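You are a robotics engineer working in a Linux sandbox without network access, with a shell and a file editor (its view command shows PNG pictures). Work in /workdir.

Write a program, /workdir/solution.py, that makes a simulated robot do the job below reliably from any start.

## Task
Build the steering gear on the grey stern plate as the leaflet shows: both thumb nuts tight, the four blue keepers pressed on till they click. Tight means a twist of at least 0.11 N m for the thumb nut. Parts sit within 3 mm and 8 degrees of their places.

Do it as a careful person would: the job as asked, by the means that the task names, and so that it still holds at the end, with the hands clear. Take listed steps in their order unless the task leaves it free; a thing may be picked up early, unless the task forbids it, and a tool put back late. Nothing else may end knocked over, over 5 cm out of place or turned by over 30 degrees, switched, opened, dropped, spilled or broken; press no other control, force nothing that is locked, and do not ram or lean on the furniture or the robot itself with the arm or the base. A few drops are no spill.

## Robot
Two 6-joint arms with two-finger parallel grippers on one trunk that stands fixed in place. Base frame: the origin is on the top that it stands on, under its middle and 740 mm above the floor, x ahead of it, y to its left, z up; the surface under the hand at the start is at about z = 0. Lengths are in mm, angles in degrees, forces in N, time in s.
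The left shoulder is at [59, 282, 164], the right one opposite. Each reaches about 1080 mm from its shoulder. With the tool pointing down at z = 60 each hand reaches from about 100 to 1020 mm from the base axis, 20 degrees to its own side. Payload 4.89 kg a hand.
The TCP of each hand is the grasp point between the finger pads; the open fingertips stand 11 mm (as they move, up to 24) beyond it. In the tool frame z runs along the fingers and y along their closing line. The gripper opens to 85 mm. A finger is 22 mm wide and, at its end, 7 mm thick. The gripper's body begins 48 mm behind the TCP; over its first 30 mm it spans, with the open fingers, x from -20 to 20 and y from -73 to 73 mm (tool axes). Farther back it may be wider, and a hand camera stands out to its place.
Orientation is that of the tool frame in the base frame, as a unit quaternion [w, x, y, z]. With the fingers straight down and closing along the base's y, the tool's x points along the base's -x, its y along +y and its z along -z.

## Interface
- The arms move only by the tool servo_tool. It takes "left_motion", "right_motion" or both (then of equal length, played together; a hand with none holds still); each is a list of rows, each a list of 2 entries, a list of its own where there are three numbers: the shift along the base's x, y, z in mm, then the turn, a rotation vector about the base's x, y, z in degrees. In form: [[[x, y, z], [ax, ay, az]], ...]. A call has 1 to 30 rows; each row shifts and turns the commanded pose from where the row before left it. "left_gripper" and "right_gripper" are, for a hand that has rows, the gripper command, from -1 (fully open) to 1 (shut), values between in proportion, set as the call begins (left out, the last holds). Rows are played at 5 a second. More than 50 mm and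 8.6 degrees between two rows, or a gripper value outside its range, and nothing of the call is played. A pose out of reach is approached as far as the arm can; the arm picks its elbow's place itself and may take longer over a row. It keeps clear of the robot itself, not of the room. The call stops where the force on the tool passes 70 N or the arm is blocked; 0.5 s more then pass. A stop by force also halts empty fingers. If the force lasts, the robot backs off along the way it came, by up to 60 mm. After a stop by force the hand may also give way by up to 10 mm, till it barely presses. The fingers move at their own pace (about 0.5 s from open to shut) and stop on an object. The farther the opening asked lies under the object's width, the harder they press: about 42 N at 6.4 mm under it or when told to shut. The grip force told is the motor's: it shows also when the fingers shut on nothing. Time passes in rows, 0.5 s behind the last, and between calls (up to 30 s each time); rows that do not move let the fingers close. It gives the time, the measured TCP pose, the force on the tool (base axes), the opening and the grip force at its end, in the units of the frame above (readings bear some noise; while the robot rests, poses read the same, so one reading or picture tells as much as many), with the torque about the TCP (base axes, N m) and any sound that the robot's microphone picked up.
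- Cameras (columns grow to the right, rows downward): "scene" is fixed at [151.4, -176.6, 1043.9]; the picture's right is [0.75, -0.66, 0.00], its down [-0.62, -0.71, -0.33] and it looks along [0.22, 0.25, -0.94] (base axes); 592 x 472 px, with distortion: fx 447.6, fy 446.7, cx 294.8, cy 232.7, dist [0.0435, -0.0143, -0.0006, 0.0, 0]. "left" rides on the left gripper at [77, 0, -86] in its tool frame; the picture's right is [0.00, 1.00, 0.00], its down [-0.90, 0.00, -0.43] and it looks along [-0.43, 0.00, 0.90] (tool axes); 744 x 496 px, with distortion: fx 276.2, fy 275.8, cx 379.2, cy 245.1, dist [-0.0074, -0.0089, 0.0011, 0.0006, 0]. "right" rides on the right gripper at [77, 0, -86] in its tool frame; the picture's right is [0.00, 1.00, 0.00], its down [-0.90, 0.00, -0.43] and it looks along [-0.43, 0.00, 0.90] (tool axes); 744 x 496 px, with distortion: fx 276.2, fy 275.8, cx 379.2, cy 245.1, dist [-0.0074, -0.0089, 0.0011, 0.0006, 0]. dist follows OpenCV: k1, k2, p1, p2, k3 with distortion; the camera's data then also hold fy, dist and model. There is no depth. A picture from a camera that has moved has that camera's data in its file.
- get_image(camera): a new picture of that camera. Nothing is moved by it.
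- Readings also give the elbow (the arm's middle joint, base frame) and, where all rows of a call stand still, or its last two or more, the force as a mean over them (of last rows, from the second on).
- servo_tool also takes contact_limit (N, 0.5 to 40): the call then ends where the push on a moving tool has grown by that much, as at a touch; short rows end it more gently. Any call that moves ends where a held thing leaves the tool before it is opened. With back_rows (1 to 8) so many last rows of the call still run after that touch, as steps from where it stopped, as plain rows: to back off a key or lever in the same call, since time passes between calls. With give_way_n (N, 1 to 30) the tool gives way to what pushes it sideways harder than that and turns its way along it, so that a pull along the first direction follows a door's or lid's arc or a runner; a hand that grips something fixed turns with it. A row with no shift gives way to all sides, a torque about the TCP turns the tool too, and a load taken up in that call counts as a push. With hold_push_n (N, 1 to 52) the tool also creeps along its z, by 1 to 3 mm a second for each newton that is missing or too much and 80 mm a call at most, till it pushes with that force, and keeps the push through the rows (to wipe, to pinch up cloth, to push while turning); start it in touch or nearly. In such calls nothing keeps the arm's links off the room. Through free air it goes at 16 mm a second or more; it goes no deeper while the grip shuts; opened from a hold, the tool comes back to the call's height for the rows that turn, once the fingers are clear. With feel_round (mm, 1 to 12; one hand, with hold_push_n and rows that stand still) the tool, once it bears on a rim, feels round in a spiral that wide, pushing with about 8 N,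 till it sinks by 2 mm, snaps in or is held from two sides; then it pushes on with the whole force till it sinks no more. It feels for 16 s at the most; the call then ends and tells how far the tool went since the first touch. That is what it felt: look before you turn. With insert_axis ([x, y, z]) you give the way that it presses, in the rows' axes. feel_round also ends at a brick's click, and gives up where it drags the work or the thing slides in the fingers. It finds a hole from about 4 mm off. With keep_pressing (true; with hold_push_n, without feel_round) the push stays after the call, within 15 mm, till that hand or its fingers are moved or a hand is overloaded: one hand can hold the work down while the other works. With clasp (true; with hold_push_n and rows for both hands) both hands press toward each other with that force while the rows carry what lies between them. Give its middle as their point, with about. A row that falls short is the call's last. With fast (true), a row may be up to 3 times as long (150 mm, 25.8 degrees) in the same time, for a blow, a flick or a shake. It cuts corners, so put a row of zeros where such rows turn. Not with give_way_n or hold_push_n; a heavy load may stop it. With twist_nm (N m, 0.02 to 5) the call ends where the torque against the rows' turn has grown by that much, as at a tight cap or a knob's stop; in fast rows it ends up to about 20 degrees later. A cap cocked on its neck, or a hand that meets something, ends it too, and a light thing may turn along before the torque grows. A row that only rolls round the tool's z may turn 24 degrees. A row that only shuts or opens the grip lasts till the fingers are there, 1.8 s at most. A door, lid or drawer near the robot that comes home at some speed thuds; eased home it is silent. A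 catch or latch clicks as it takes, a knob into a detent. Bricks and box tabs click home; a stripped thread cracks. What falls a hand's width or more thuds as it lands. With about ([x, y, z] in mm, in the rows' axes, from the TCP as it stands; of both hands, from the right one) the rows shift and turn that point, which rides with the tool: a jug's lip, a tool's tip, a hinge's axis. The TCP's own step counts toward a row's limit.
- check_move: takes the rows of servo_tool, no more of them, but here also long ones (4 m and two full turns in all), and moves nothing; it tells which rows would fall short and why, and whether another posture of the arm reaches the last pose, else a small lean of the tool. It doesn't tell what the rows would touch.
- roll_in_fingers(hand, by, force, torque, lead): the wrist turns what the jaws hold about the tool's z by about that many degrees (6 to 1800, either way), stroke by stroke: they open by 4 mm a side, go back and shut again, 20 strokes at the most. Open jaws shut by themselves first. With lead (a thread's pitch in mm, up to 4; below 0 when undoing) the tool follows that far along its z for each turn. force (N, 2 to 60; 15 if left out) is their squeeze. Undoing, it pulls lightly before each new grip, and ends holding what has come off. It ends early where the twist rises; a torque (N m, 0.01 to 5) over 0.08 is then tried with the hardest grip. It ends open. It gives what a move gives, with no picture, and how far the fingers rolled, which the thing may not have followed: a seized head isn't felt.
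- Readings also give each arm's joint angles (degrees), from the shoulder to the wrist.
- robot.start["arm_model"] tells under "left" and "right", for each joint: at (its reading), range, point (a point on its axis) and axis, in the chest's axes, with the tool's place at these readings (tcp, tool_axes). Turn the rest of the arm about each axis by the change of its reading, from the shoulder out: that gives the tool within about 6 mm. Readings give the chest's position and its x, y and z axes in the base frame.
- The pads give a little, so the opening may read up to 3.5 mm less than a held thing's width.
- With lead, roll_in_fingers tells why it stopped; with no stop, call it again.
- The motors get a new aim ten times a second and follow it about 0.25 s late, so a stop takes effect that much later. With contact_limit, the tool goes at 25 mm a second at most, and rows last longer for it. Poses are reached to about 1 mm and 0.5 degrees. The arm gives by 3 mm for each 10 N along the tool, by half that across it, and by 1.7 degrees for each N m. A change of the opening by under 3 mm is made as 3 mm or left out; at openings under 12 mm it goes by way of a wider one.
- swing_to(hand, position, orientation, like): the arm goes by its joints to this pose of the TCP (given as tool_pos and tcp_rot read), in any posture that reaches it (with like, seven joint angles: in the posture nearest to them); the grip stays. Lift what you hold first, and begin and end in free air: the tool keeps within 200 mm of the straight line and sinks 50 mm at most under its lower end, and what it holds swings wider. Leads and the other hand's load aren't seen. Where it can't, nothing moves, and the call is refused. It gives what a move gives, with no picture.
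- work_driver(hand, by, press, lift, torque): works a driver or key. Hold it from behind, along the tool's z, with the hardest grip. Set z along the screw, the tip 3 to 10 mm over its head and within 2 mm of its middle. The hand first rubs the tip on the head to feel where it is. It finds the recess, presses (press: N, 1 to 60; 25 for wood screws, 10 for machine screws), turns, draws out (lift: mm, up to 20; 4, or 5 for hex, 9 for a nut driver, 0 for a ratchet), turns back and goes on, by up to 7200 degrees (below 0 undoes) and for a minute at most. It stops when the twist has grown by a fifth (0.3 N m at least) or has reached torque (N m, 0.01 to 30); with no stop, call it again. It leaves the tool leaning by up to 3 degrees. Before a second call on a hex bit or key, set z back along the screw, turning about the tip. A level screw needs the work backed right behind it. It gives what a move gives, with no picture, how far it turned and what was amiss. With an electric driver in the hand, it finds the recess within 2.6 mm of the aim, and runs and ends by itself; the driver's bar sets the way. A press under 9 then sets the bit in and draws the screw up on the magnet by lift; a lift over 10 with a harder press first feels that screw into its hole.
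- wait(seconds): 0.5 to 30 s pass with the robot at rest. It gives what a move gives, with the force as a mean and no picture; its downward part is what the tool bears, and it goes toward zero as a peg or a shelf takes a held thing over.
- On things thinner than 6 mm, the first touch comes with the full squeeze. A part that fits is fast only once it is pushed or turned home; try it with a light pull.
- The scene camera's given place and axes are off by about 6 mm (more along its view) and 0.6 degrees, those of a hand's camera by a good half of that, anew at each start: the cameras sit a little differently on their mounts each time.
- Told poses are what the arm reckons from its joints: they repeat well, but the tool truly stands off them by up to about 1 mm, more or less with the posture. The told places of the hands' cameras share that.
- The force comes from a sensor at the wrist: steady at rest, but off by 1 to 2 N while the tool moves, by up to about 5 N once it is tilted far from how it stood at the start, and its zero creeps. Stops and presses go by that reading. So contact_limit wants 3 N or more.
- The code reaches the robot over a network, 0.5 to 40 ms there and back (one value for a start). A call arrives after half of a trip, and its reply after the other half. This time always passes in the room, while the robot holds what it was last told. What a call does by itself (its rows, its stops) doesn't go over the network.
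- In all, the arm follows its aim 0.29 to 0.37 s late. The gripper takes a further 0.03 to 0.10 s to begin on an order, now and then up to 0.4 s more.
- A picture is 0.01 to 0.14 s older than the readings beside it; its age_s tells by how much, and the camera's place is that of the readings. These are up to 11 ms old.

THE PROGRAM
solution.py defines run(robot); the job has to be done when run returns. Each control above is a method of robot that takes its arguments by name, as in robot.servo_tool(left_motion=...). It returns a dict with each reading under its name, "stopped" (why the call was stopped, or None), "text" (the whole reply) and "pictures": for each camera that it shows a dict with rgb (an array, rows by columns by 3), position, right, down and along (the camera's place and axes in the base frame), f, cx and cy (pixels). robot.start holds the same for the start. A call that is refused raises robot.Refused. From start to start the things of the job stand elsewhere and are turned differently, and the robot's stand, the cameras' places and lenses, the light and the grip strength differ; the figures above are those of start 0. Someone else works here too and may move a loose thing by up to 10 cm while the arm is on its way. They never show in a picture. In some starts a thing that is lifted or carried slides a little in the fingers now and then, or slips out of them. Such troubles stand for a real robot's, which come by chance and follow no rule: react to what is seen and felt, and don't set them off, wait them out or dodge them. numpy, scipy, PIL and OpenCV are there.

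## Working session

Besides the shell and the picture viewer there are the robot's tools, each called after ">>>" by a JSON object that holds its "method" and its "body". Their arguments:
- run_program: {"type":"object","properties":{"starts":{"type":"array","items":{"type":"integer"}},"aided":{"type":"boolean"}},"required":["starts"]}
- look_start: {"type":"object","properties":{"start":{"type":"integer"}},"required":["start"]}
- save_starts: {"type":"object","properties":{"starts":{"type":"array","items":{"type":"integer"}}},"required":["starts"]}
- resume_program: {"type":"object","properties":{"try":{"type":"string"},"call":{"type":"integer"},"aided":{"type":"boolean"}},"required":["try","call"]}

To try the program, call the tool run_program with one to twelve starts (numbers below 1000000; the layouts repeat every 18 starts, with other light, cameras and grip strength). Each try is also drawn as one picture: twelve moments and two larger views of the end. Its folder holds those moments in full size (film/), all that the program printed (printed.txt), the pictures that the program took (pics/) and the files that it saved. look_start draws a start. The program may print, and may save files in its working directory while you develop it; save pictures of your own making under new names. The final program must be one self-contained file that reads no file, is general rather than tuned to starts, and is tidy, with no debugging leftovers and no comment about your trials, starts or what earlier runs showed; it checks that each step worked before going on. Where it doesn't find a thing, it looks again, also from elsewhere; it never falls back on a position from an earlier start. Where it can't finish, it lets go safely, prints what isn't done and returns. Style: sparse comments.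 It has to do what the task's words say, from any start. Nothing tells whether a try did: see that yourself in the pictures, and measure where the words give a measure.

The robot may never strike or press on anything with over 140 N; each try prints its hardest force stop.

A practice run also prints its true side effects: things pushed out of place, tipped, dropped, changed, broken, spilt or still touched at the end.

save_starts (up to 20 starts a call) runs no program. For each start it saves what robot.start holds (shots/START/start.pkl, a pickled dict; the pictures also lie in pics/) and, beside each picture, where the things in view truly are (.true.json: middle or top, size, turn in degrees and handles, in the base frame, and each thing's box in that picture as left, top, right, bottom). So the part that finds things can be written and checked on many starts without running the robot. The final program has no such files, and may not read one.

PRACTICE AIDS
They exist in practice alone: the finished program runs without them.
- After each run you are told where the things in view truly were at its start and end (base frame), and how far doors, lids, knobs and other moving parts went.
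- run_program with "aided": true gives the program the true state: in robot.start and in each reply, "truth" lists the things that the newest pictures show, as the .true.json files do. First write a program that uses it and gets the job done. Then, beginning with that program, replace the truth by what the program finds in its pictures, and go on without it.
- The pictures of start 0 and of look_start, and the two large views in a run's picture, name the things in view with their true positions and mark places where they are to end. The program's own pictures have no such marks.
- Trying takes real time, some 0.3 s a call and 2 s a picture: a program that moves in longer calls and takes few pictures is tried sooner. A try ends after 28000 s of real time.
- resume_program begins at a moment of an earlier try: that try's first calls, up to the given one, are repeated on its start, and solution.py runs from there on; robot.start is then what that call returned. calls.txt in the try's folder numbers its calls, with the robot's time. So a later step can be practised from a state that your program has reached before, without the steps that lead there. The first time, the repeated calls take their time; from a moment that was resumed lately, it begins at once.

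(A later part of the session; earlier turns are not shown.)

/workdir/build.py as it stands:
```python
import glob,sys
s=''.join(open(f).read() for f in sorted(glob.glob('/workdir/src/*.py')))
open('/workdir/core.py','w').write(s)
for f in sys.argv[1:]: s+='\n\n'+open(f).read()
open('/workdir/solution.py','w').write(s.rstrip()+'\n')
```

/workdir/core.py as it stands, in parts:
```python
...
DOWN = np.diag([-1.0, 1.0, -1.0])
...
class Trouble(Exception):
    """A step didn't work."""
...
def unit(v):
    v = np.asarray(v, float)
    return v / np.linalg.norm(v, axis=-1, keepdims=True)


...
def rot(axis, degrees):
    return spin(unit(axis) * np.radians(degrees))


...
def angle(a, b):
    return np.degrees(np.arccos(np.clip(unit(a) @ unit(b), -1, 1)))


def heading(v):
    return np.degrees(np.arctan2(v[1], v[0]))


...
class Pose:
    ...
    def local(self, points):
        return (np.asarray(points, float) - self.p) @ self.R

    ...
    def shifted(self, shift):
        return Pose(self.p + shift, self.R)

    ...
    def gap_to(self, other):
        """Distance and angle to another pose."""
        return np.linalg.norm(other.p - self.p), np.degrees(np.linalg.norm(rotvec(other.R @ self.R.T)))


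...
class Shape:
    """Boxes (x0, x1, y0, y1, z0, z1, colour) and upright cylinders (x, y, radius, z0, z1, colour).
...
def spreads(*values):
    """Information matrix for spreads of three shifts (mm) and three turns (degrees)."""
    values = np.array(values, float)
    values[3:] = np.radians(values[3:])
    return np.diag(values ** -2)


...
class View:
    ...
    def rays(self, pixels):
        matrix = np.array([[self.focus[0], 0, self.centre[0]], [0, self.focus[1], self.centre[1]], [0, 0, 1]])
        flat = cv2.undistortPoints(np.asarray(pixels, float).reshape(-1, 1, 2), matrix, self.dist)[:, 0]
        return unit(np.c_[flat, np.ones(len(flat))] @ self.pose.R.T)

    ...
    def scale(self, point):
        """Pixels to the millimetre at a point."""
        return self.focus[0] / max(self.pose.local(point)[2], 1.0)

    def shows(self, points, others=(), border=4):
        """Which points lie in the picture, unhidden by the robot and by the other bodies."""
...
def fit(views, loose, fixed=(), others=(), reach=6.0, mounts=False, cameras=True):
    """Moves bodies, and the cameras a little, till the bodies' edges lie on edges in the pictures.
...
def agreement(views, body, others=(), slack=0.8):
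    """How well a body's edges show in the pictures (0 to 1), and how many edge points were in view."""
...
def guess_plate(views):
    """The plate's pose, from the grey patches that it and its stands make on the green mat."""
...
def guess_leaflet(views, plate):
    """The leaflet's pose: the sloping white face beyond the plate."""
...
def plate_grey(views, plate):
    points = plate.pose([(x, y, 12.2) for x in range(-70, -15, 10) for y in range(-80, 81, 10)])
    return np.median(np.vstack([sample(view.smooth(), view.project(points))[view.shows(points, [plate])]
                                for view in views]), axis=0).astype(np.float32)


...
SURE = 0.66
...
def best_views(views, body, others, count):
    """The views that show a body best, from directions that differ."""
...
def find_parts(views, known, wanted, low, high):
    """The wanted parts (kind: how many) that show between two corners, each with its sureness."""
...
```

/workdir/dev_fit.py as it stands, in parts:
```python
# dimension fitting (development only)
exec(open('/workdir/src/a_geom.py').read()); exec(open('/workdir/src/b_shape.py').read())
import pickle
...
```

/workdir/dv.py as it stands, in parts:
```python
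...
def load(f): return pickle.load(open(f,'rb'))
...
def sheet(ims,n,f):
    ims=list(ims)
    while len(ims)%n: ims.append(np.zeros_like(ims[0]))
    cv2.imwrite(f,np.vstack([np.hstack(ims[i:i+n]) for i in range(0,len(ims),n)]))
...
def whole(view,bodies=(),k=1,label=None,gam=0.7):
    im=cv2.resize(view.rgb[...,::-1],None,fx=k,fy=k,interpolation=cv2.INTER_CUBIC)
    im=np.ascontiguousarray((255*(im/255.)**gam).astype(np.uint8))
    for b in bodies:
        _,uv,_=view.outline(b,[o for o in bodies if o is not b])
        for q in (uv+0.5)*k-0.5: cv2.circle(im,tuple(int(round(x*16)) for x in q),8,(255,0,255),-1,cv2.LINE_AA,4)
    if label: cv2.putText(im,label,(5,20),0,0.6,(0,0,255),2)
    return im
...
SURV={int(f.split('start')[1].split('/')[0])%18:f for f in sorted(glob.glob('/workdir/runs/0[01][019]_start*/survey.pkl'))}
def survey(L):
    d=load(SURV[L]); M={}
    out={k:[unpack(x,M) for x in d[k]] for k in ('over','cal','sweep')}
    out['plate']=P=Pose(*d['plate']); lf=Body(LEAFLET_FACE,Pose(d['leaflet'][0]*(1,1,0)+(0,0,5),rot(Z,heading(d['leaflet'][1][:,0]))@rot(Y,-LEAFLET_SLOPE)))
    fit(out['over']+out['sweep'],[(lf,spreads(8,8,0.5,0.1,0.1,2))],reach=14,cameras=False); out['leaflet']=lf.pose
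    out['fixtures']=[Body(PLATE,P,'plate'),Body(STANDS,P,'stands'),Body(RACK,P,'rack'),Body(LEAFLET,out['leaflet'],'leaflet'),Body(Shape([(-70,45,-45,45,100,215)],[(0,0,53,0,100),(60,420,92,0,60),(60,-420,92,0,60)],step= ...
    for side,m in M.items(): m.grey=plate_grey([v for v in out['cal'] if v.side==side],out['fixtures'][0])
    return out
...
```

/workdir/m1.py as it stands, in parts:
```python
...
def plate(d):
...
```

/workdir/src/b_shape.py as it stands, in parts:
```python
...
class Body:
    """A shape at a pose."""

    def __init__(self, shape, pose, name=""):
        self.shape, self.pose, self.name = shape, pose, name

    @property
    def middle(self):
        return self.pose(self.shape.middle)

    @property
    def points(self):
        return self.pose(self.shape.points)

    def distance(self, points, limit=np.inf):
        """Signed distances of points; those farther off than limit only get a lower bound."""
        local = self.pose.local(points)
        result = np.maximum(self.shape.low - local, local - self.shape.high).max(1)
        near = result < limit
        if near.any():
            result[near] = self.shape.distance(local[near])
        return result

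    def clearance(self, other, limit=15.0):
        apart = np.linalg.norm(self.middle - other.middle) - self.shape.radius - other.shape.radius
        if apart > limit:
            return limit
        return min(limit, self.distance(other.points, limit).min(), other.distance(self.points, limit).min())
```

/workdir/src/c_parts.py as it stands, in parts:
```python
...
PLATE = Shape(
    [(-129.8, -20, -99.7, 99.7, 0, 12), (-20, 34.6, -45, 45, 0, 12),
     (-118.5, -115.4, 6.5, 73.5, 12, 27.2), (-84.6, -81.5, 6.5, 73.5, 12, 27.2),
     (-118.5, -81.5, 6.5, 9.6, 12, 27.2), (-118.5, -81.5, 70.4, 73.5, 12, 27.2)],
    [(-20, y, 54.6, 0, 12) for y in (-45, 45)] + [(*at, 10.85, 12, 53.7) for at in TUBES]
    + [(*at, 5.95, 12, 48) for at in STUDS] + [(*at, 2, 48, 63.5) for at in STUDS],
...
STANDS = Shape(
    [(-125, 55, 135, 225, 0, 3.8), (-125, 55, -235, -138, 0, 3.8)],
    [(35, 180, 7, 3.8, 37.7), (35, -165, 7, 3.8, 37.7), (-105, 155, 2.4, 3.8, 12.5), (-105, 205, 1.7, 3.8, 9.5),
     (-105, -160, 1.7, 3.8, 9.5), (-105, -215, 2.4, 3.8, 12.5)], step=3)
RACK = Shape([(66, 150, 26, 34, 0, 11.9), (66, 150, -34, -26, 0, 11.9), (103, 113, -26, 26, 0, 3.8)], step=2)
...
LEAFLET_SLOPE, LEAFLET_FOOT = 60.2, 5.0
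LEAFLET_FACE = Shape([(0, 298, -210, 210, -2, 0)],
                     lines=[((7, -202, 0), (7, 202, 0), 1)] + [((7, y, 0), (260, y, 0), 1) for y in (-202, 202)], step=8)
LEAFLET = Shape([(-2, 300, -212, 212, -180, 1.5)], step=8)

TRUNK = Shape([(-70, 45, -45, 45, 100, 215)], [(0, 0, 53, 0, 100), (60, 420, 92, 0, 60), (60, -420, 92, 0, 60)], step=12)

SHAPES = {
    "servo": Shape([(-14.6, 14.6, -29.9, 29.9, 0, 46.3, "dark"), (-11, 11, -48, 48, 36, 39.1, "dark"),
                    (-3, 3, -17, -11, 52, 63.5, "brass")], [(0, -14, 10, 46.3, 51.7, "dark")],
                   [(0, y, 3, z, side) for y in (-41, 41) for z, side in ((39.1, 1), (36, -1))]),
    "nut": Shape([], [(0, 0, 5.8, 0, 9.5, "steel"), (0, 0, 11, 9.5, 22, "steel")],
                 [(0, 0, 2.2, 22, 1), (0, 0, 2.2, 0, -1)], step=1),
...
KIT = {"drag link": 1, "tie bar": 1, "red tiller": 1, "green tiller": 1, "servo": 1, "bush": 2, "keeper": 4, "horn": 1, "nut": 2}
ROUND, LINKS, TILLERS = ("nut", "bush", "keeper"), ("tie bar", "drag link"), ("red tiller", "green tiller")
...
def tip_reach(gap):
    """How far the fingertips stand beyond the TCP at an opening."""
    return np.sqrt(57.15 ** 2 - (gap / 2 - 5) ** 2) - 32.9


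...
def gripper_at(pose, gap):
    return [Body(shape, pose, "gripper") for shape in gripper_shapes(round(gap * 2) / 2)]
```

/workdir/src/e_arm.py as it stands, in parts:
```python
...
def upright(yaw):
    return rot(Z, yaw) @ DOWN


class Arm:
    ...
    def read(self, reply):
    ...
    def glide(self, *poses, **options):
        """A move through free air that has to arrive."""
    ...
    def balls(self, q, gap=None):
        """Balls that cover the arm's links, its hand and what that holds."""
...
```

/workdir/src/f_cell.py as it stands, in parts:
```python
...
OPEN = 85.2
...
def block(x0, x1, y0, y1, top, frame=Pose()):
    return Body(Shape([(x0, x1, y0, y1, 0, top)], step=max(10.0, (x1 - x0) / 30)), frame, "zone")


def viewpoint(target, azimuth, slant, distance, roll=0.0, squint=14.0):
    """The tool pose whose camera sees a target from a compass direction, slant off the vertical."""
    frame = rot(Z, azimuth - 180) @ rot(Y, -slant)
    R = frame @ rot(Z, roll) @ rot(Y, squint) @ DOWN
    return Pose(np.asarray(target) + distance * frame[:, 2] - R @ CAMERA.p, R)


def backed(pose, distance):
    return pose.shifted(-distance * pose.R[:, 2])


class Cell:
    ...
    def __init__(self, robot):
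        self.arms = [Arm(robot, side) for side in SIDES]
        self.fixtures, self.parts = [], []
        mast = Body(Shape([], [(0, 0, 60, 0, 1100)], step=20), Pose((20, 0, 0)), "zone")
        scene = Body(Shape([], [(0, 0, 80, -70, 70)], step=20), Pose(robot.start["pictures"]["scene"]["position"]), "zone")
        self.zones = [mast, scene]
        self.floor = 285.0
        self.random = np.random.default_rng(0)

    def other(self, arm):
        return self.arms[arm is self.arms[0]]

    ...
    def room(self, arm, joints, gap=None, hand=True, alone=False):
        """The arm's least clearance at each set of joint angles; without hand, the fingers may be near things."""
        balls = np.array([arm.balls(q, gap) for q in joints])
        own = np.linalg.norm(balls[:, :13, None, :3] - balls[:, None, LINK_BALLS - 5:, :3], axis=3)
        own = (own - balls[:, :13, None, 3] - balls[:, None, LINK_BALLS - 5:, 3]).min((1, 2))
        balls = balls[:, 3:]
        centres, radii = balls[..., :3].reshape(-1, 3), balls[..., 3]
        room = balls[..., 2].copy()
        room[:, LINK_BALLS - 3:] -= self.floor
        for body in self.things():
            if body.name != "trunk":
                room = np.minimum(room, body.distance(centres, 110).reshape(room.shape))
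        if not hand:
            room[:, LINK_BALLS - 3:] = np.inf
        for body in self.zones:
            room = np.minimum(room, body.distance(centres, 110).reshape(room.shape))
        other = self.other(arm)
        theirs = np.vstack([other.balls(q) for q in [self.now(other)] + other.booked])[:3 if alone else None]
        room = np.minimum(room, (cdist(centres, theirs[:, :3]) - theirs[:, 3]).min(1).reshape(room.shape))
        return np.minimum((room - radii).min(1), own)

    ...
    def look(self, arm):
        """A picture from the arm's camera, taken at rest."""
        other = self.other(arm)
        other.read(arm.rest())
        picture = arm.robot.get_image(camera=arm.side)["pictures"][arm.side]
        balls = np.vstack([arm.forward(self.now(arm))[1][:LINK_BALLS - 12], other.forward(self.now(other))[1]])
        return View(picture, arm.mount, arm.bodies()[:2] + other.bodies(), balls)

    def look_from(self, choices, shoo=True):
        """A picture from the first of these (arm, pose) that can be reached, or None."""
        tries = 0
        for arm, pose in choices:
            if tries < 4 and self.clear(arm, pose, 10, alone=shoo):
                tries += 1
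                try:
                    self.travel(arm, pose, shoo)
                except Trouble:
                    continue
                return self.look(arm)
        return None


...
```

```bash
cd /workdir; python3 - <<'E'
p='src/f_cell.py'; s=open(p).read()
s=s.replace('''            if body.name != "trunk":
                room = np.minimum(room, body.distance(centres, 110).reshape(room.shape))
''','''            room = np.minimum(room, body.distance(centres, 110).reshape(room.shape))
''')
open(p,'w').write(s)
E
cat > src/h_survey.py <<'E'


# ---------------------------------------------------------------- the survey

LEVEL = spreads(20, 20, 20, 0.15, 0.15, 5)
ABOVE_ALL = 75.0


def outward(arm):
    return 1 if arm.side == "left" else -1


class Survey(Cell):
    """Finds the plate, the leaflet and the parts, and keeps the cameras true to the plate."""

    def __init__(self, robot):
        super().__init__(robot)
        self.fitted, self.last_seen = [], []

    def find_fixtures(self):
        for arm in self.arms:
            arm.glide(arm.aim.shifted(Z * max(2.0, 330 - arm.aim.p[2])), gap=OPEN)
        overviews = []
        for attempt in range(3):
            for arm, (x, y, azimuth) in itertools.product(self.arms, ((420, 60, 180), (330, 30, 90))):
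                target = (x - 70 * attempt, (y + 90 * attempt) * outward(arm), 0)
                overviews += self.look_from((arm, viewpoint(target, (azimuth + turn) * outward(arm), 20, 440))
                                            for turn in (0, -25, 25, -50))
            self.plate = Body(PLATE, guess_plate(overviews), "plate")
            for arm in self.arms:
                arm.mount.error[:] = 0
            fit(overviews, [(self.plate, spreads(20, 20, 1, 0.1, 0.1, 5))], reach=14, mounts=True)
            if agreement(overviews, self.plate, slack=1.5)[0] > 0.4:
                break
        else:
            raise Trouble("the stern plate isn't in sight")
        frame = self.plate.pose
        face = Body(LEAFLET_FACE, guess_leaflet(overviews, frame))
        fit(overviews, [(face, spreads(8, 8, 0.5, 0.1, 0.1, 2))], reach=14, cameras=False)
        stands, rack = Body(STANDS, frame, "stands"), Body(RACK, frame, "rack")
        self.fixtures = [self.plate, stands, rack, Body(LEAFLET, face.pose, "leaflet"), Body(TRUNK, Pose(), "trunk")]
        self.zones += [block(-400, 450, 345, 900, 45, frame), block(100, 450, 430, 900, 290, frame)]
        self.floor = ABOVE_ALL
        self.views = [view for arm in self.arms for view in self.calibrate(arm)]
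        stands.pose = rack.pose = self.plate.pose

    def calibrate(self, arm):
        """Finds from pictures of the plate how the arm's camera sits and how far its reckoning is off."""
        views = []
        for x, azimuth, slant, distance in ((-50, 40, 18, 250), (-50, 90, 45, 235), (-30, 130, 16, 215),
                                            (-60, 180, 42, 230), (-50, 225, 16, 240)):
            target = self.plate.pose((x, 0, 25))
            views += self.look_from((arm, viewpoint(target, (azimuth + turn) * outward(arm), slant, distance + back))
                                    for back in (0, 30, 70) for turn in (0, 20, -20))
        seen = Body(PLATE, self.plate.pose, "plate")
        for reach in (16, 4):
            fit(views, [(seen, LEVEL)], reach=reach, mounts=True)
        if len(views) < 3 or agreement(views, seen)[0] < 0.5:
            raise Trouble(f"the {arm.side} camera doesn't show the plate clearly")
        if arm is self.arms[0]:
            self.plate.pose = seen.pose.shifted(-Z * seen.pose((-50, 0, 0))[2])
        shift = self.plate.pose((-50, 0, 50)) - seen.pose((-50, 0, 50))
        arm.mount.bias += shift
        arm.aim, arm.at = arm.aim.shifted(shift), arm.at.shifted(shift)
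        arm.mount.grey = plate_grey(views, self.plate)
        return views

    def sweep(self, turn):
        """Pictures of the whole work place from above."""
        views = []
        for arm in self.arms:
            rows = (20, 200) if arm.side == "left" else (-160, -350)
            for x, y in [(x, rows[0]) for x in (-210, -30, 150)] + [(x, rows[1]) for x in (150, -30, -210)]:
                target = self.plate.pose((x, y, 0))
                azimuth = (60 if x > 0 else 100) * outward(arm) + turn
                views += self.look_from((hand, viewpoint(target, azimuth + swing, slant, distance))
                                        for hand in (arm, self.other(arm)) for slant, distance in ((14, 290), (28, 340))
                                        for swing in (0, 30, -30, 60, -60, 90, -90, 130, -130, 180))
        return views

    def look_round(self, point, distance):
        """Pictures of a spot from four sides."""
        target = np.r_[point[:2], 10]
        arms = sorted(self.arms, key=lambda arm: -outward(arm) * point[1])
        views = []
        for azimuth in (45, 135, 225, 315):
            views += self.look_from((arm, viewpoint(target, azimuth * outward(arms[0]) + swing, slant, distance + back))
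                                    for slant, back in ((30, 0), (15, 30), (25, 100)) for arm in arms
                                    for swing in (0, 25, -25))
        return views

    def missing(self):
        counts = {kind: count - sum(part.name == kind for part in self.parts) for kind, count in KIT.items()}
        return {kind: count for kind, count in counts.items() if count}

    def gather(self, views, low, high):
        """Takes note of the missing parts that surely show between two corners; tells the doubtful ones."""
        doubtful = []
        for part, sureness in find_parts(views, self.things(), self.missing(), np.r_[low[:2], 1.5], np.r_[high[:2], 92]):
            part.views = best_views(views, part, self.things(), 4)
            (self.parts if sureness > SURE else doubtful).append(part)
        return doubtful

    def search_near(self, point, reach, distance):
        if self.missing():
            return self.gather(self.look_round(point, distance), point - reach, point + reach)
        return []

    def search(self):
        """Looks, first where they were last seen, till all parts of the kit are known."""
        while self.last_seen:
            for part in self.search_near(self.last_seen.pop(), 150, 250):
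                self.search_near(part.middle, 70, 200)
        for turn in (0, 70, -70):
            if not self.missing():
                return
            views, self.views = self.sweep(turn) + self.views, []
            middle = self.plate.pose.p
            for part in self.gather(views, np.maximum(middle - (400, 520, 0), (10, -600, 0)), middle + (330, 380, 0)):
                self.search_near(part.middle, 70, 200)

    def lose(self, part):
        if part in self.parts:
            self.parts.remove(part)
            self.last_seen.append(part.middle)
        if part in self.fitted:
            self.fitted.remove(part)
E
python3 - <<'E'
p='/workdir/src/f_cell.py'; s=open(p).read()
s=s.replace('''        """A picture from the first of these (arm, pose) that can be reached, or None."""''','''        """A list with a picture from the first of these (arm, pose) that can be reached, if any can."""''')
s=s.replace('''                return self.look(arm)
        return None''','''                return [self.look(arm)]
        return []''')
open(p,'w').write(s)
p='/workdir/src/b_shape.py'; s=open(p).read()
s=s.replace('''    """A shape at a pose."""

    def __init__(self, shape, pose, name=""):
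        self.shape, self.pose, self.name = shape, pose, name
''','''    """A shape at a pose, with the views that show it there."""

    def __init__(self, shape, pose, name=""):
        self.shape, self.pose, self.name, self.views = shape, pose, name, []
''')
open(p,'w').write(s)
E
cat > src/i_grasp.py <<'E'


# ---------------------------------------------------------------- grasps

ALL_ROUND = tuple(range(0, 360, 15))
# Where the pads may lie: turns about the part's z, half the length along the pads, span in z, and width.
HANDLES = {
    "servo": [((90, 270), 20, (14, 46), 29.5), ((0, 180), 14, (2, 34), 60)],
    "nut": [(ALL_ROUND, 0, (9.5, 22), 22)],
    "bush": [(ALL_ROUND, 0, (18.4, 27.7), 19)],
    "keeper": [(ALL_ROUND, 0, (0.2, 12.7), 14)],
    "horn": [((0, 90, 180, 270), 8, (0, 14), 16.2)],
    **{kind: [(ALL_ROUND, 0, (0, 17.8), 16), ((90, 270), 0, (-14, -2), 6)] for kind in TILLERS},
    **{kind: [((0, 180), 28, (0, 4.3), 9)] for kind in LINKS},
}
PLAY = 4.5


@functools.lru_cache(maxsize=None)
def grasps(kind):
    """The ways to hold a part: the tool's axes and fingertips in its frame, the width, and how well it holds."""
    table = []
    for yaws, half, (z0, z1), width in HANDLES[kind]:
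        centre = np.array([0, 0, (z0 + z1) / 2])
        patch = np.array([(x, 0, z) for x in np.arange(-half, half + 1, 2) for z in np.linspace(z0, z1, 15)]) - centre
        enough = len(patch) * min(1, 9 / (z1 - z0)) * min(1, 20 / (2 * half + 2))
        for yaw, lean in itertools.product(yaws, range(-180, 180, 10)):
            R = rot(Z, yaw) @ rot(Y, lean) @ DOWN
            face = patch @ rot(Y, lean) @ DOWN
            x, y, z = ((SHAPES[kind].points - centre) @ R).T
            out = np.abs(y) - width / 2
            for side in np.linspace(-1, 1, 11) * max(10, half - 3):
                by_tip = (out > 0.3) & (out < PLAY + 8.5) & (np.abs(x - side) < 12.2)
                by_back = (out > 0.3) & (out < PLAY + 14.3) & (np.abs(x - side) < 9)
                deepest = np.r_[z[by_tip] - 1.2, z[by_back] + 5, face[:, 2].max() + 2, face[:, 2].min() + 22].min()
                depths = deepest - np.arange(0, 8, 0.5 if kind in LINKS else 1)
                inside = np.minimum(11 - np.abs(face[:, 0] - side), depths[:, None] - face[:, 2])
                holds = np.minimum(1, np.clip(inside / 2 + 0.25, 0, 1).sum(1) / enough) - 0.004 * abs(side)
                table += [(R, centre + R @ (side, 0, depth), width, hold - 0.3 * (width < 7))
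                          for depth, hold in zip(depths, holds) if hold > 0.4]
    return [np.array(column) for column in zip(*table)]


class Plan:
    """An arm, its tool's pose in the part's frame, the width that it grips, and the part's pose to come."""

    def __init__(self, arm, tool, width, goal):
        self.arm, self.tool, self.width, self.goal = arm, tool, width, goal
        self.opening = width + 2 * PLAY


def hand_room(tool, width, things):
    """How clear the fingers, open and shut, stay of the table and of things; the hand needs more room."""
    fingers, hand, camera = gripper_at(tool, width + 2 * PLAY)
    room = 3.0
    for body, allowance in ((fingers, 0), (gripper_at(tool, width)[0], 0), (hand, 2), (camera, 4)):
        room = min(room, body.points[:, 2].min() - allowance)
        for thing in things:
            if room > 0 and thing.distance(body.middle[None], 0)[0] < body.shape.radius + 8:
                room = min(room, body.clearance(thing, 8) - allowance)
    return room


class Planner(Survey):
    """Chooses an arm and a grasp that serve both where a part lies and where it is to go."""

    def strain(self, arm, tool):
        """How awkward a tool pose and the way to it are for an arm; infinite where it can't go there."""
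        joints = [arm.joints(pose) for pose in (tool, backed(tool, 90), tool.shifted(Z * 90))]
        if any(q is None for q in joints) or self.room(arm, joints, 30, hand=False, alone=True).min() < 8:
            return np.inf
        q = joints[0]
        return (0.12 * (q[5] / 150) ** 2 + 0.1 * ((q[4] - 90) / 70) ** 2 + 0.1 * ((q[2] - 105) / 55) ** 4
                - 1e-4 * outward(arm) * tool.p[1] + 0.04)

    def plan(self, part, goal, yaws, steepest, beside=(), spurned=()):
        """The best plan to bring a part to a goal, turned by one of the yaws, with the tool no steeper than given."""
        axes, tips, widths, holds = grasps(part.name)
        things = self.things(part)
        merit = holds.copy()
        for pose, limit in ((part.pose, 62), (goal, steepest)):
            x, y, z = (pose.R[2] @ axes).T
            lean = np.degrees(np.arccos(np.clip(-z, -1, 1)))
            lowest = pose(tips)[:, 2] - 11 * np.abs(x) - (widths / 2 + PLAY + 7.5) * np.abs(y)
            merit = np.where((lean <= limit) & (lowest > 0.45), merit - (lean / 110) ** 2, -np.inf)
        known = {}

        def recalled(work, pose, *key):
            key += (tuple(np.round(pose.R.ravel(), 1)), tuple(np.round(pose.p / (2.0 if key[0] == "hand" else 1e3), 1)))
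            if key not in known:
                known[key] = work()
            return known[key]

        def cost(arm, tool, width, end):
            strain = recalled(lambda: self.strain(arm, tool), tool, arm, end)
            if strain == np.inf or any(arm is a and tool.gap_to(pose)[1] < 25 > tool.gap_to(pose)[0] for a, pose in spurned):
                return np.inf
            room = recalled(lambda: min(hand_room(backed(tool, back), width, things + list(beside) * end)
                                        for back in (0, 35, 90)), tool, "hand", end)
            return strain + 0.3 * (1 - room / 3) ** 2 if room > 0.45 else np.inf

        best, score = None, -np.inf
        for i in np.argsort(-merit)[:2500]:
            if merit[i] <= score + 0.15:
                break
            tool = backed(Pose(tips[i], axes[i]), tip_reach(widths[i]))
            for arm in self.arms:
                first = merit[i] - cost(arm, part.pose @ tool, widths[i], False)
                for yaw in yaws if first > score else ():
                    turned = goal.turned(rot(Z, yaw))
                    total = first - cost(arm, turned @ tool, widths[i], True)
                    if total > score:
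                        best, score = Plan(arm, tool, widths[i], turned), total
        return best
E
cat > t8.py <<'E'
# offline grasp planning
from dv import *
import sys
st=load('shots/0/start.pkl')
class R: start=st; Refused=Exception
def cell(L):
    c=Planner(R); d=load(SURV[L]); P=Pose(*d['plate']); lf=Pose(d['leaflet'][0]*(1,1,0)+(0,0,5),rot(Z,heading(d['leaflet'][1][:,0]))@rot(Y,-LEAFLET_SLOPE))
    c.plate=Body(PLATE,P,'plate'); c.fixtures=[c.plate,Body(STANDS,P,'stands'),Body(RACK,P,'rack'),Body(LEAFLET,lf,'leaflet'),Body(TRUNK,Pose(),'trunk')]
    c.zones+=[block(-400,450,345,900,45,P),block(100,450,430,900,290,P)]; c.floor=75
    c.parts=[Body(SHAPES[n],Pose(p,R_),n) for n,p,R_ in load(f'v/found{L}.pkl')]
    return c
G=[('servo',(-100,40,12),0,(0,),15),('nut',(-100,-1,51),0,ALL_ROUND,1),('nut',(-100,81,51),0,ALL_ROUND,1),('bush',(0,50,36),0,ALL_ROUND,55),('bush',(0,-50,36),0,ALL_ROUND,55),
('red tiller',(0,50,64),0,(0,),65),('green tiller',(0,-50,64),0,(0,),65),('horn',(-100,26,64),0,(0,),45),('tie bar',(-40,0,68.5),90,(0,180),15),('drag link',(-70,-12,68.5),90,(0,180),15)]+[('keeper',(*a,73),0,ALL_ROUND,11) for a in ((-40,50),(-40,-50),(-70,-50),(-70,26))]
if __name__=='__main__':
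  for L in map(int,sys.argv[1:]):
    c=cell(L); done=[]; out=[]
    for kind,p,yaw,yaws,steep in G:
        part=[b for b in c.parts if b.name==kind and b not in done][0]
        if kind in LINKS and part.pose.R[2,2]<0: part.pose=part.pose@Pose((0,0,4.3),rot(X,180))
        if kind in ROUND and abs(part.pose.R[2,2])<0.97:
            z=part.pose.R[:,2]; y=unit(np.cross(z,Z)); part.pose.R=np.array([np.cross(y,z),y,z]).T
        goal=c.plate.pose@Pose(p,rot(Z,yaw)); t=time.time()
        pl=c.plan(part,goal,yaws,steep); t=time.time()-t
        if pl:
            a,b=part.pose@pl.tool,pl.goal@pl.tool; tip=pl.tool((0,0,tip_reach(pl.width)))
            out.append(f"{kind[:4]} {pl.arm.side[0]} {angle(a.R[:,2],-Z):.0f}/{angle(b.R[:,2],-Z):.0f} tip{np.hypot(*tip[:2]):.0f},{tip[2]:.1f} r{hand_room(a,pl.width,c.things(part)):.1f}/{hand_room(b,pl.width,c.things(part)):.1f} q6 {pl.arm.joints(a)[5]:.0f}/{pl.arm.joints(b)[5]:.0f} {t:.0f}s")
        else: out.append(f"**{kind} NONE {t:.0f}s**")
        part.pose=goal; done.append(part)
    print('L',L,' | '.join(out),flush=True)
E
python3 build.py; export OMP_NUM_THREADS=1; time python3 t8.py 0
```

```text
L 0 serv l 1/0 tip0,24.0 r3.0/3.0 q6 -23/-55 0s | nut r 1/0 tip0,9.5 r3.0/2.2 q6 6/-7 1s | **nut NONE 0s** | bush l 1/0 tip0,18.4 r3.0/0.7 q6 -6/-4 53s | bush l 1/0 tip0,18.4 r3.0/0.7 q6 4/-8 59s | red  l 31/60 tip3,8.2 r1.8/1.5 q6 -25/-132 1s | gree r 60/30 tip5,6.2 r2.7/3.0 q6 54/144 1s | horn r 1/0 tip0,5.7 r3.0/3.0 q6 22/-36 0s | tie  l 0/0 tip0,-2.0 r3.0/3.0 q6 -66/-55 0s | drag l 10/10 tip4,-1.2 r3.0/1.8 q6 -59/-46 1s | keep l 1/0 tip0,2.2 r2.2/2.4 q6 25/-1 1s | keep l 1/0 tip0,2.2 r2.3/2.4 q6 30/10 0s | keep l 0/0 tip0,2.2 r2.4/2.4 q6 -2/-3 1s | keep r 2/0 tip0,3.2 r2.4/3.0 q6 45/22 2s
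real	2m0.879s
user	2m0.575s
sys	0m0.132s
```

```bash
cd /workdir; python3 - <<'E'
p='/workdir/src/i_grasp.py'; s=open(p).read()
s=s.replace('''        enough = len(patch) * min(1, 9 / (z1 - z0)) * min(1, 20 / (2 * half + 2))
''','''        share = (z1 - z0) / 15 / min(half + 1, 7)
''')
s=s.replace('''                holds = np.minimum(1, np.clip(inside / 2 + 0.25, 0, 1).sum(1) / enough) - 0.004 * abs(side)
                table += [(R, centre + R @ (side, 0, depth), width, hold - 0.3 * (width < 7))
                          for depth, hold in zip(depths, holds) if hold > 0.4]''','''                bites = share * np.clip(inside / 2 + 0.25, 0, 1).sum(1)
                loss = abs(side) * (0.003 if half > 10 else 0.012) + 0.3 * (width < 7)
                table += [(R, centre + R @ (side, 0, depth), width, 1.3 * bite / (bite + 3) - loss)
                          for depth, bite in zip(depths, bites) if bite > 2.5]''')
s=s.replace("merit - (lean / 110) ** 2, -np.inf)","merit - lean / 250 - (lean / 110) ** 2, -np.inf)")
s=s.replace('''        room = min(room, body.points[:, 2].min() - allowance)
''','''        room = min(room, body.points[:, 2].min() + 1 - 2 * allowance)
''')
s=s.replace('''        for i in np.argsort(-merit)[:2500]:
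            if merit[i] <= score + 0.15:
                break''','''        for count, i in enumerate(np.argsort(-merit)[:3000]):
            if merit[i] <= score + 0.1 + count / 2000:
                break''')
open(p,'w').write(s)
E
python3 build.py; export OMP_NUM_THREADS=1; time python3 t8.py 0; python3 - <<'E'
from t8 import *
c=cell(0); n=[b for b in c.parts if b.name=='nut']; print([(b.pose.p,angle(b.pose.R[:,2],Z)) for b in n])
b=min(n,key=lambda b:b.pose.p[0])
for arm in c.arms:
  for yaw in range(0,360,60):
    tool=Pose(b.pose.p+Z*33,upright(yaw)); q=arm.joints(tool); print(arm.side,yaw,q,None if q is None else c.room(arm,[q],30,hand=False,alone=True))
E
```

```text
L 0 serv l 1/0 tip0,24.0 r3.0/3.0 q6 -23/-55 0s | nut l 1/0 tip0,9.5 r3.0/2.2 q6 -48/-20 2s | **nut NONE 0s** | bush l 1/0 tip0,18.4 r3.0/0.7 q6 -6/11 6s | bush l 1/0 tip0,18.4 r3.0/0.7 q6 4/7 6s | red  l 31/60 tip3,8.2 r2.8/1.5 q6 -25/-132 1s | gree r 60/30 tip4,7.2 r2.0/3.0 q6 54/144 1s | horn r 1/0 tip0,5.7 r3.0/3.0 q6 22/-36 0s | tie  l 0/0 tip0,-2.0 r3.0/3.0 q6 -66/-55 0s | drag l 2/0 tip10,-2.0 r3.0/3.0 q6 -64/-50 0s | keep l 1/0 tip0,2.2 r3.0/2.3 q6 -80/-1 1s | keep l 1/0 tip0,2.2 r3.0/2.4 q6 45/10 1s | keep l 0/0 tip0,2.2 r3.0/2.4 q6 13/-3 1s | keep r 2/0 tip0,2.2 r2.6/2.4 q6 -15/22 1s
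[(array([484.49, -60.62,  -0.44]), np.float64(1.2758409008990526)), (array([143.45, 294.41,   0.45]), np.float64(0.2618003486453153))]
left 0 None None
left 60 None None
left 120 None None
left 180 None None
left 240 None None
left 300 None None
right 0 [ 72.65  40.6   81.97 122.57  90.    72.65] [-8.81]
right 60 [ 72.65  40.6   81.97 122.57  90.    12.65] [-8.81]
right 120 [ 72.65  40.6   81.97 122.57  90.   -47.35] [-8.81]
right 180 [  72.65   40.6    81.97  122.57   90.   -107.35] [-8.81]
right 240 [  72.65   40.6    81.97  122.57   90.   -167.35] [-8.81]
right 300 [ 72.65  40.6   81.97 122.57  90.   132.65] [-17.7]
real	0m21.072s
user	0m20.954s
sys	0m0.104s
```

```bash
cd /workdir; export OMP_NUM_THREADS=1; python3 - <<'E'
from t8 import *
c=cell(0); arm=c.arms[1]
q=np.array([ 72.65,40.6,81.97,122.57,90.,12.65]); B=arm.balls(q,30)
for z in c.zones+c.things():
    d=z.distance(B[3:,:3])-B[3:,3]
    if d.min()<25: print(z.name,d.argmin()+3,d.min(),B[d.argmin()+3])
s=survey(0); ims=[]
pts=np.array([(0,0,z) for z in (50,150,250,350)])
vs=sorted(s['over']+s['cal']+s['sweep'],key=lambda v:-v.shows(pts).sum()-v.pose.p[2]/1000)[:4]
sheet([whole(v,[s['fixtures'][4]],k=0.8) for v in vs],2,'v/a.png')
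E
```

```text
zone 13 -8.799341493552674 [  -0.8  -111.27  486.59   62.  ]
trunk 38 8.035911764130482 [117.46 309.39  65.09  25.  ]
nut 36 -7.00493872497913 [126.98 303.89  17.09  15.  ]
```

View /workdir/v/a.png

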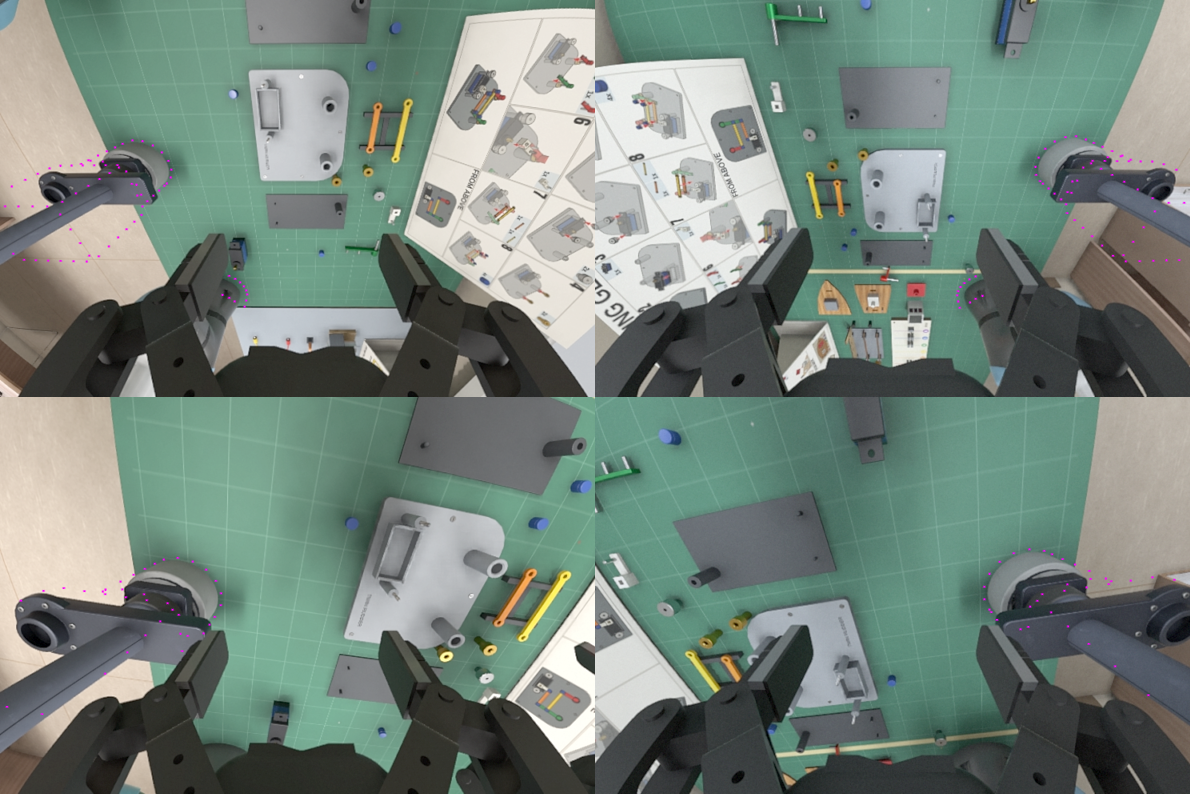

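```bash
cd /workdir; export OMP_NUM_THREADS=1; python3 - <<'E'
from t8 import *
s=survey(0)
pts=np.array([(0,0,z) for z in (50,150,250,350)])
vs=sorted(s['over']+s['cal']+s['sweep'],key=lambda v:-v.shows(pts).sum()-v.pose.p[2]/1000)[:4]
u=np.array([(100,192),(510,195),(128,243),(487,240)])/0.8
print('pole base',tri(list(zip(vs,u))))
e=np.array([(0,237),(595,222),(0,316),(595,312)])/0.8
N=[unit(np.cross(*v.rays([a,b]))) for v,a,b in zip(vs,u,e)]
print('dir',np.linalg.svd(np.array(N))[2][-1])
print('knob',tri(list(zip(vs,np.array([(55,189),(565,188),(42,232),(581,230)])/0.8))))
print('front',tri(list(zip(vs,np.array([(157,187),(460,181),(208,240),(402,235)])/0.8))))
print([v.scale(tri(list(zip(vs,u))))*0.8 for v in vs])
E
```

```text
pole base [ -0.05   4.27 112.62]
dir [-0.32 -0.01  0.95]
knob [-87.58   1.7  109.55]
front [69.6  -1.85 86.24]
[np.float64(0.6251625112868209), np.float64(0.6425740517309996), np.float64(1.0505256644231742), np.float64(1.0921024120147327)]
```

```bash
cd /workdir; python3 - <<'E'
p='/workdir/src/c_parts.py'; s=open(p).read()
s=s.replace("TRUNK = Shape([(-70, 45, -45, 45, 100, 215)], [(0, 0, 53, 0, 100), (60, 420, 92, 0, 60), (60, -420, 92, 0, 60)], step=12)",
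"TRUNK = Shape([(-115, 74, -40, 40, 75, 135)], [(0, 0, 53, 0, 75), (60, 420, 92, 0, 60), (60, -420, 92, 0, 60)], step=6)")
open(p,'w').write(s)
p='/workdir/src/f_cell.py'; s=open(p).read()
s=s.replace('''        mast = Body(Shape([], [(0, 0, 60, 0, 1100)], step=20), Pose((20, 0, 0)), "zone")
        scene = Body(Shape([], [(0, 0, 80, -70, 70)], step=20), Pose(robot.start["pictures"]["scene"]["position"]), "zone")
        self.zones = [mast, scene]
''','''        mast = Body(Shape([], [(0, 0, 35, -100, 1000)], step=20), Pose((0, 0, 110), rot(Y, -18.5)), "zone")
        self.zones = [mast, block(-400, 260, -300, 300, 300, Pose((0, 0, 850)))]
''')
s=s.replace("self.fixtures, self.parts = [], []","self.fixtures, self.parts = [Body(TRUNK, Pose(), \"trunk\")], []")
open(p,'w').write(s)
p='/workdir/src/h_survey.py'; s=open(p).read()
s=s.replace('''        self.fixtures = [self.plate, stands, rack, Body(LEAFLET, face.pose, "leaflet"), Body(TRUNK, Pose(), "trunk")]''','''        self.fixtures += [self.plate, stands, rack, Body(LEAFLET, face.pose, "leaflet")]''')
open(p,'w').write(s)
E
python3 build.py; export OMP_NUM_THREADS=1; (python3 t8.py 0 1 2 3 4 5 6 7 8 > o1.txt &  python3 t8.py 9 10 11 12 13 14 15 16 17 > o2.txt; wait); cat o1.txt o2.txt | python3 -c "
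import sys,re
for l in sys.stdin:
    L=l.split()[1]; items=l.split(' ',2)[2].split(' | ')
    keep=[]
    for it in items:
        m=re.search(r'(\d+)/(\d+) tip(\d+),.* r([\d.]+)/([\d.]+) .* (\d+)s',it)
        if not m or it[:3] in('red','gre') or int(m[1])>4 or int(m[2])>4 or float(m[4])<1.5 or int(m[6])>8: keep.append(it.strip())
    print(L,' | '.join(keep))
"
```

```text
0 red  l 31/60 tip3,8.2 r2.8/1.5 q6 -25/-132 1s | gree r 60/30 tip4,7.2 r2.0/3.0 q6 54/144 1s
1 **red tiller NONE 0s** | gree r 49/40 tip4,7.5 r1.6/3.0 q6 103/-30 0s
2 red  r 42/50 tip4,7.2 r2.1/3.0 q6 -12/164 0s | gree r 60/30 tip4,7.2 r2.2/3.0 q6 15/138 0s | horn r 11/10 tip0,6.8 r3.0/3.0 q6 -0/-39 1s
3 nut r 9/0 tip0,11.5 r1.4/3.0 q6 -27/-22 2s | **bush NONE 3s** | **red tiller NONE 0s** | gree r 49/40 tip4,7.5 r3.0/3.0 q6 1/150 0s
4 red  l 52/30 tip1,7.4 r3.0/3.0 q6 -52/-98 0s | gree r 59/30 tip4,7.2 r2.9/3.0 q6 9/142 0s | horn l 10/10 tip0,6.8 r3.0/3.0 q6 -125/-42 0s
5 nut l 9/0 tip4,7.5 r1.8/3.0 q6 20/-50 1s | **red tiller NONE 0s** | gree r 42/50 tip4,7.2 r2.6/3.0 q6 -82/-16 0s | tie  l 7/0 tip0,-2.0 r3.0/3.0 q6 -52/-56 0s
6 bush r 10/10 tip1,19.5 r3.0/0.8 q6 -97/19 5s | red  l 51/40 tip3,8.8 r2.2/3.0 q6 -49/-92 0s | gree l 50/40 tip4,7.5 r3.0/3.0 q6 25/-70 0s
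7 **nut NONE 0s** | red  l 40/50 tip2,10.7 r2.7/3.0 q6 -135/-102 0s | gree r 10/10 tip1,3.2 r3.0/2.3 q6 -92/37 1s | **tie bar NONE 0s**
8 red  l 50/40 tip4,7.5 r3.0/3.0 q6 -14/-79 0s | **green tiller NONE 0s**
9 nut l 5/0 tip2,8.5 r1.3/2.4 q6 -34/-50 2s | red  l 42/50 tip5,5.0 r2.0/2.3 q6 103/59 1s | gree l 50/40 tip4,7.5 r2.3/3.0 q6 -5/-70 1s
10 bush l 0/0 tip0,19.4 r3.0/1.7 q6 31/7 9s | red  l 41/50 tip3,9.2 r3.0/3.0 q6 -33/-102 0s | **green tiller NONE 0s** | tie  l 2/10 tip16,-3.1 r3.0/3.0 q6 -72/-52 0s
11 nut r 9/0 tip0,11.5 r1.6/3.0 q6 -97/-22 2s | red  l 40/50 tip4,7.2 r0.9/3.0 q6 -31/-120 1s | gree r 49/40 tip4,7.5 r1.8/3.0 q6 -22/150 0s | **horn NONE 6s**
12 **red tiller NONE 0s** | gree r 40/50 tip2,10.7 r3.0/3.0 q6 -6/155 0s
13 **red tiller NONE 0s** | gree l 38/50 tip2,10.7 r3.0/3.0 q6 -22/-74 0s | drag l 5/0 tip10,-2.0 r3.0/3.0 q6 -61/-50 0s
14 **red tiller NONE 0s** | **green tiller NONE 1s**
15 nut r 7/0 tip4,7.5 r1.6/3.0 q6 -26/-31 2s | **bush NONE 0s** | **red tiller NONE 1s** | **green tiller NONE 0s** | **tie bar NONE 0s**
16 serv l 10/10 tip10,25.5 r1.5/3.0 q6 59/-39 0s | **red tiller NONE 0s** | gree r 40/50 tip2,10.7 r3.0/3.0 q6 -82/-30 0s | drag r 5/0 tip10,-1.5 r3.0/3.0 q6 -59/-50 0s
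17 red  l 61/30 tip4,7.2 r2.0/3.0 q6 -2/-75 0s | **green tiller NONE 0s** | drag l 5/0 tip10,-1.5 r3.0/3.0 q6 -56/-46 0s | **keeper NONE 1s**
```

```bash
cd /workdir; export OMP_NUM_THREADS=1; cat > t9.py <<'E'
from t8 import *
for L,kind in ((1,'red tiller'),(3,'bush'),(3,'red tiller'),(5,'red tiller'),(7,'tie bar'),(8,'green tiller'),(10,'green tiller'),(11,'horn'),(12,'red tiller'),(13,'red tiller'),(14,'red tiller'),(14,'green tiller'),(15,'red tiller'),(15,'green tiller'),(15,'tie bar'),(16,'red tiller'),(17,'green tiller'),(17,'keeper'),(5,'nut'),(9,'nut')):
    c=cell(L)
    for b in c.parts:
        if b.name!=kind: continue
        near=sorted(((round(b.clearance(t,40),1),t.name) for t in c.things(b)))[:2]
        if kind in ROUND and near[0][0]>15 and angle(b.pose.R[:,2],Z)<4 and b.pose.p[0]>150: continue
        print(L,kind,b.pose.p.round(1),'up in part',b.pose.R[2].round(2),'zhead',round(heading(b.pose.R[:,2])),'low',round(b.points[:,2].min(),1),[(float(a),n) for a,n in near if a<40])
E
python3 t9.py; python3 -c "
import pickle;s=pickle.load(open('/workdir/shots/0/start.pkl','rb'));print(s['arm_model']['left']['range'],s['arm_model']['right']['range'])"
```

```text
1 red tiller [218.4  79.7  12.1] up in part [ 0.1   0.95 -0.28] zhead -165 low -0.6 [(1.5, 'plate')]
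3 bush [ 382.8 -101.4    3.7] up in part [0.01 0.01 1.  ] zhead -99 low 3.9 [(-0.2, 'stands')]
3 bush [266.2 -68.2   5.4] up in part [ 0.12 -0.98  0.14] zhead 89 low -1.4 [(0.0, 'stands'), (10.0, 'plate')]
3 red tiller [104.4 207.9   7.4] up in part [0.03 1.   0.05] zhead 56 low -0.6 []
5 red tiller [253.4 -57.    8.1] up in part [-0.35  0.94 -0.02] zhead 151 low -0.2 [(0.6, 'plate'), (1.8, 'stands')]
7 tie bar [539.3  73.9   0.6] up in part [-0.    0.02  1.  ] zhead -163 low 0.3 [(11.0, 'rack'), (19.3, 'leaflet')]
8 green tiller [371.5  -4.1  11.7] up in part [-0.21 -0.94 -0.26] zhead 39 low -0.6 [(-0.1, 'plate'), (3.1, 'rack')]
10 green tiller [462.  -41.6   7.6] up in part [ 0.02  1.   -0.01] zhead 31 low -0.6 [(13.2, 'stands')]
11 horn [222.7  76.3   0.1] up in part [0. 0. 1.] zhead 50 low 0.0 [(7.5, 'plate'), (23.3, 'nut')]
12 red tiller [411.2 102.4  13.2] up in part [ 0.12  0.93 -0.34] zhead 23 low -0.3 [(0.1, 'plate'), (6.9, 'rack')]
13 red tiller [290.5 222.3  10.8] up in part [0.03 1.   0.01] zhead 88 low 2.8 [(-0.7, 'stands'), (19.8, 'plate')]
14 red tiller [433.  252.7   7.4] up in part [0.03 1.   0.01] zhead 90 low -0.6 [(-0.3, 'stands')]
14 green tiller [433.2 -94.   11.2] up in part [0.05 1.   0.04] zhead -150 low 1.9 [(-0.7, 'stands'), (12.0, 'plate')]
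15 red tiller [166.3  45.8   7.5] up in part [-0.11  0.98  0.16] zhead 14 low -0.5 [(0.4, 'plate')]
15 green tiller [298.9 -85.1  13.3] up in part [ 0.08  0.9  -0.44] zhead -90 low -2.3 [(0.5, 'plate'), (15.7, 'stands')]
15 tie bar [482.5 -35.4   0.4] up in part [ 0.   -0.02  1.  ] zhead -177 low 0.2 [(9.1, 'rack'), (21.9, 'leaflet')]
16 red tiller [ 443.1 -144.8    7.6] up in part [ 0.03  1.   -0.01] zhead 21 low -0.5 [(8.2, 'stands')]
17 green tiller [429.7  80.1   6.9] up in part [-0.14  0.98  0.16] zhead -139 low -1.3 [(0.7, 'plate'), (4.0, 'keeper')]
17 keeper [443.7 110.3   0.7] up in part [-0.    0.02  1.  ] zhead -82 low 0.8 [(4.0, 'green tiller'), (38.3, 'drag link')]
5 nut [413.4  17.6   0.9] up in part [-0.16  0.03  0.99] zhead -9 low -0.1 [(-0.7, 'plate'), (18.0, 'rack')]
5 nut [348.4 -44.7   0.2] up in part [-0.03  0.01  1.  ] zhead -29 low 0.0 [(4.0, 'plate'), (13.4, 'stands')]
9 nut [355.3 -38.    0.7] up in part [-0.03  0.09  1.  ] zhead -73 low 0.2 [(-0.7, 'plate'), (18.4, 'stands')]
[[-170.0, 170.0], [-95.0, 112.0], [0.0, 0.0], [2.0, 164.0], [-66.0, 273.0], [-170.0, 170.0], [-175.0, 175.0]] [[-170.0, 170.0], [-95.0, 112.0], [0.0, 0.0], [2.0, 164.0], [-66.0, 273.0], [-170.0, 170.0], [-175.0, 175.0]]
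```

```bash
cd /workdir; export OMP_NUM_THREADS=1; cat > t9.py <<'E'
from t8 import *
import core
def why(c,b,tool,w):
    out=[]
    for arm in c.arms:
        js=[arm.joints(p) for p in (tool,backed(tool,90),tool.shifted(Z*90))]
        if any(q is None for q in js): out.append('ik'); continue
        B=arm.balls(js[0],30); d=[(round(float((t.distance(B[3:36,:3])-B[3:36,3]).min())),t.name) for t in c.things()]+[(round(float((t.distance(B[3:,:3])-B[3:,3]).min())),t.name) for t in c.zones]
        out.append((c.room(arm,js,30,hand=False,alone=True).round(),min(d)))
    hs=[min((round(float(g.clearance(t)),1),t.name) for t in c.things(b)) for g in gripper_at(tool,w+9)]
    return out,hs
for L,kind in ((7,'tie bar'),(15,'tie bar'),(11,'horn'),(17,'keeper')):
    c=cell(L)
    for b in c.parts:
        if b.name!=kind: continue
        print(L,kind,b.pose.p,heading(b.pose.R[:,0]),c.plate.pose.local(b.pose.p))
        for yaw in (0,180) if kind in LINKS else (0,90,180,270):
            tool=b.pose@Pose((0,0,24+(0.7 if kind in LINKS else 6)),upright(yaw))
            if kind!='keeper' or b.pose.p[0]<200 or abs(b.pose.p[1])>300: print('  ',yaw,*why(c,b,tool,9 if kind in LINKS else 16))
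E
python3 t9.py
```

```text
7 tie bar [539.28  73.87   0.64] -86.50176893700625 [167.57   4.19  -0.4 ]
   0 [(array([42., 42., 42.]), (42, 'trunk')), (array([42., 42., 42.]), (42, 'trunk'))] [(8.2, 'leaflet'), (-4.7, 'leaflet'), (15.0, 'bush')]
   180 [(array([42., 42., 42.]), (42, 'trunk')), (array([42., 42., 42.]), (42, 'trunk'))] [(8.2, 'leaflet'), (-4.7, 'leaflet'), (15.0, 'bush')]
15 tie bar [482.51 -35.35   0.37] 89.4898297452717 [163.46 -55.44  -0.28]
   0 [(array([42., 42., 42.]), (42, 'trunk')), (array([42., 42., 42.]), (42, 'trunk'))] [(7.5, 'leaflet'), (-5.1, 'leaflet'), (15.0, 'bush')]
   180 [(array([42., 42., 42.]), (42, 'trunk')), (array([42., 42., 42.]), (42, 'trunk'))] [(7.5, 'leaflet'), (-5.1, 'leaflet'), (15.0, 'bush')]
11 horn [222.75  76.31   0.05] -176.39889926146398 [-145.97    6.52    0.51]
   0 [(array([42., 42., 42.]), (42, 'trunk')), (array([42., 42., 42.]), (42, 'trunk'))] [(3.8, 'plate'), (15.0, 'bush'), (15.0, 'bush')]
   90 [(array([42., 42., 42.]), (42, 'trunk')), (array([42., 42., 42.]), (42, 'trunk'))] [(-4.5, 'plate'), (-4.6, 'plate'), (15.0, 'bush')]
   180 [(array([42., 42., 42.]), (42, 'trunk')), (array([42., 42., 42.]), (42, 'trunk'))] [(3.8, 'plate'), (15.0, 'bush'), (15.0, 'bush')]
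   270 [(array([42., 42., 42.]), (42, 'trunk')), (array([42., 42., 42.]), (42, 'trunk'))] [(-4.5, 'plate'), (-4.6, 'plate'), (15.0, 'bush')]
17 keeper [621.92 267.82   0.34] -2.6610084036321933 [249.86 247.64  -0.82]
17 keeper [ 495.59 -105.      0.07] -2.437791932476434 [ 124.88 -125.64   -0.8 ]
17 keeper [443.75 110.31   0.7 ] 2.7165132377530434 [72.27 89.48  0.22]
17 keeper [ 444.4  -245.06    0.14] 3.2695270533369585 [  74.21 -265.88   -0.6 ]
```

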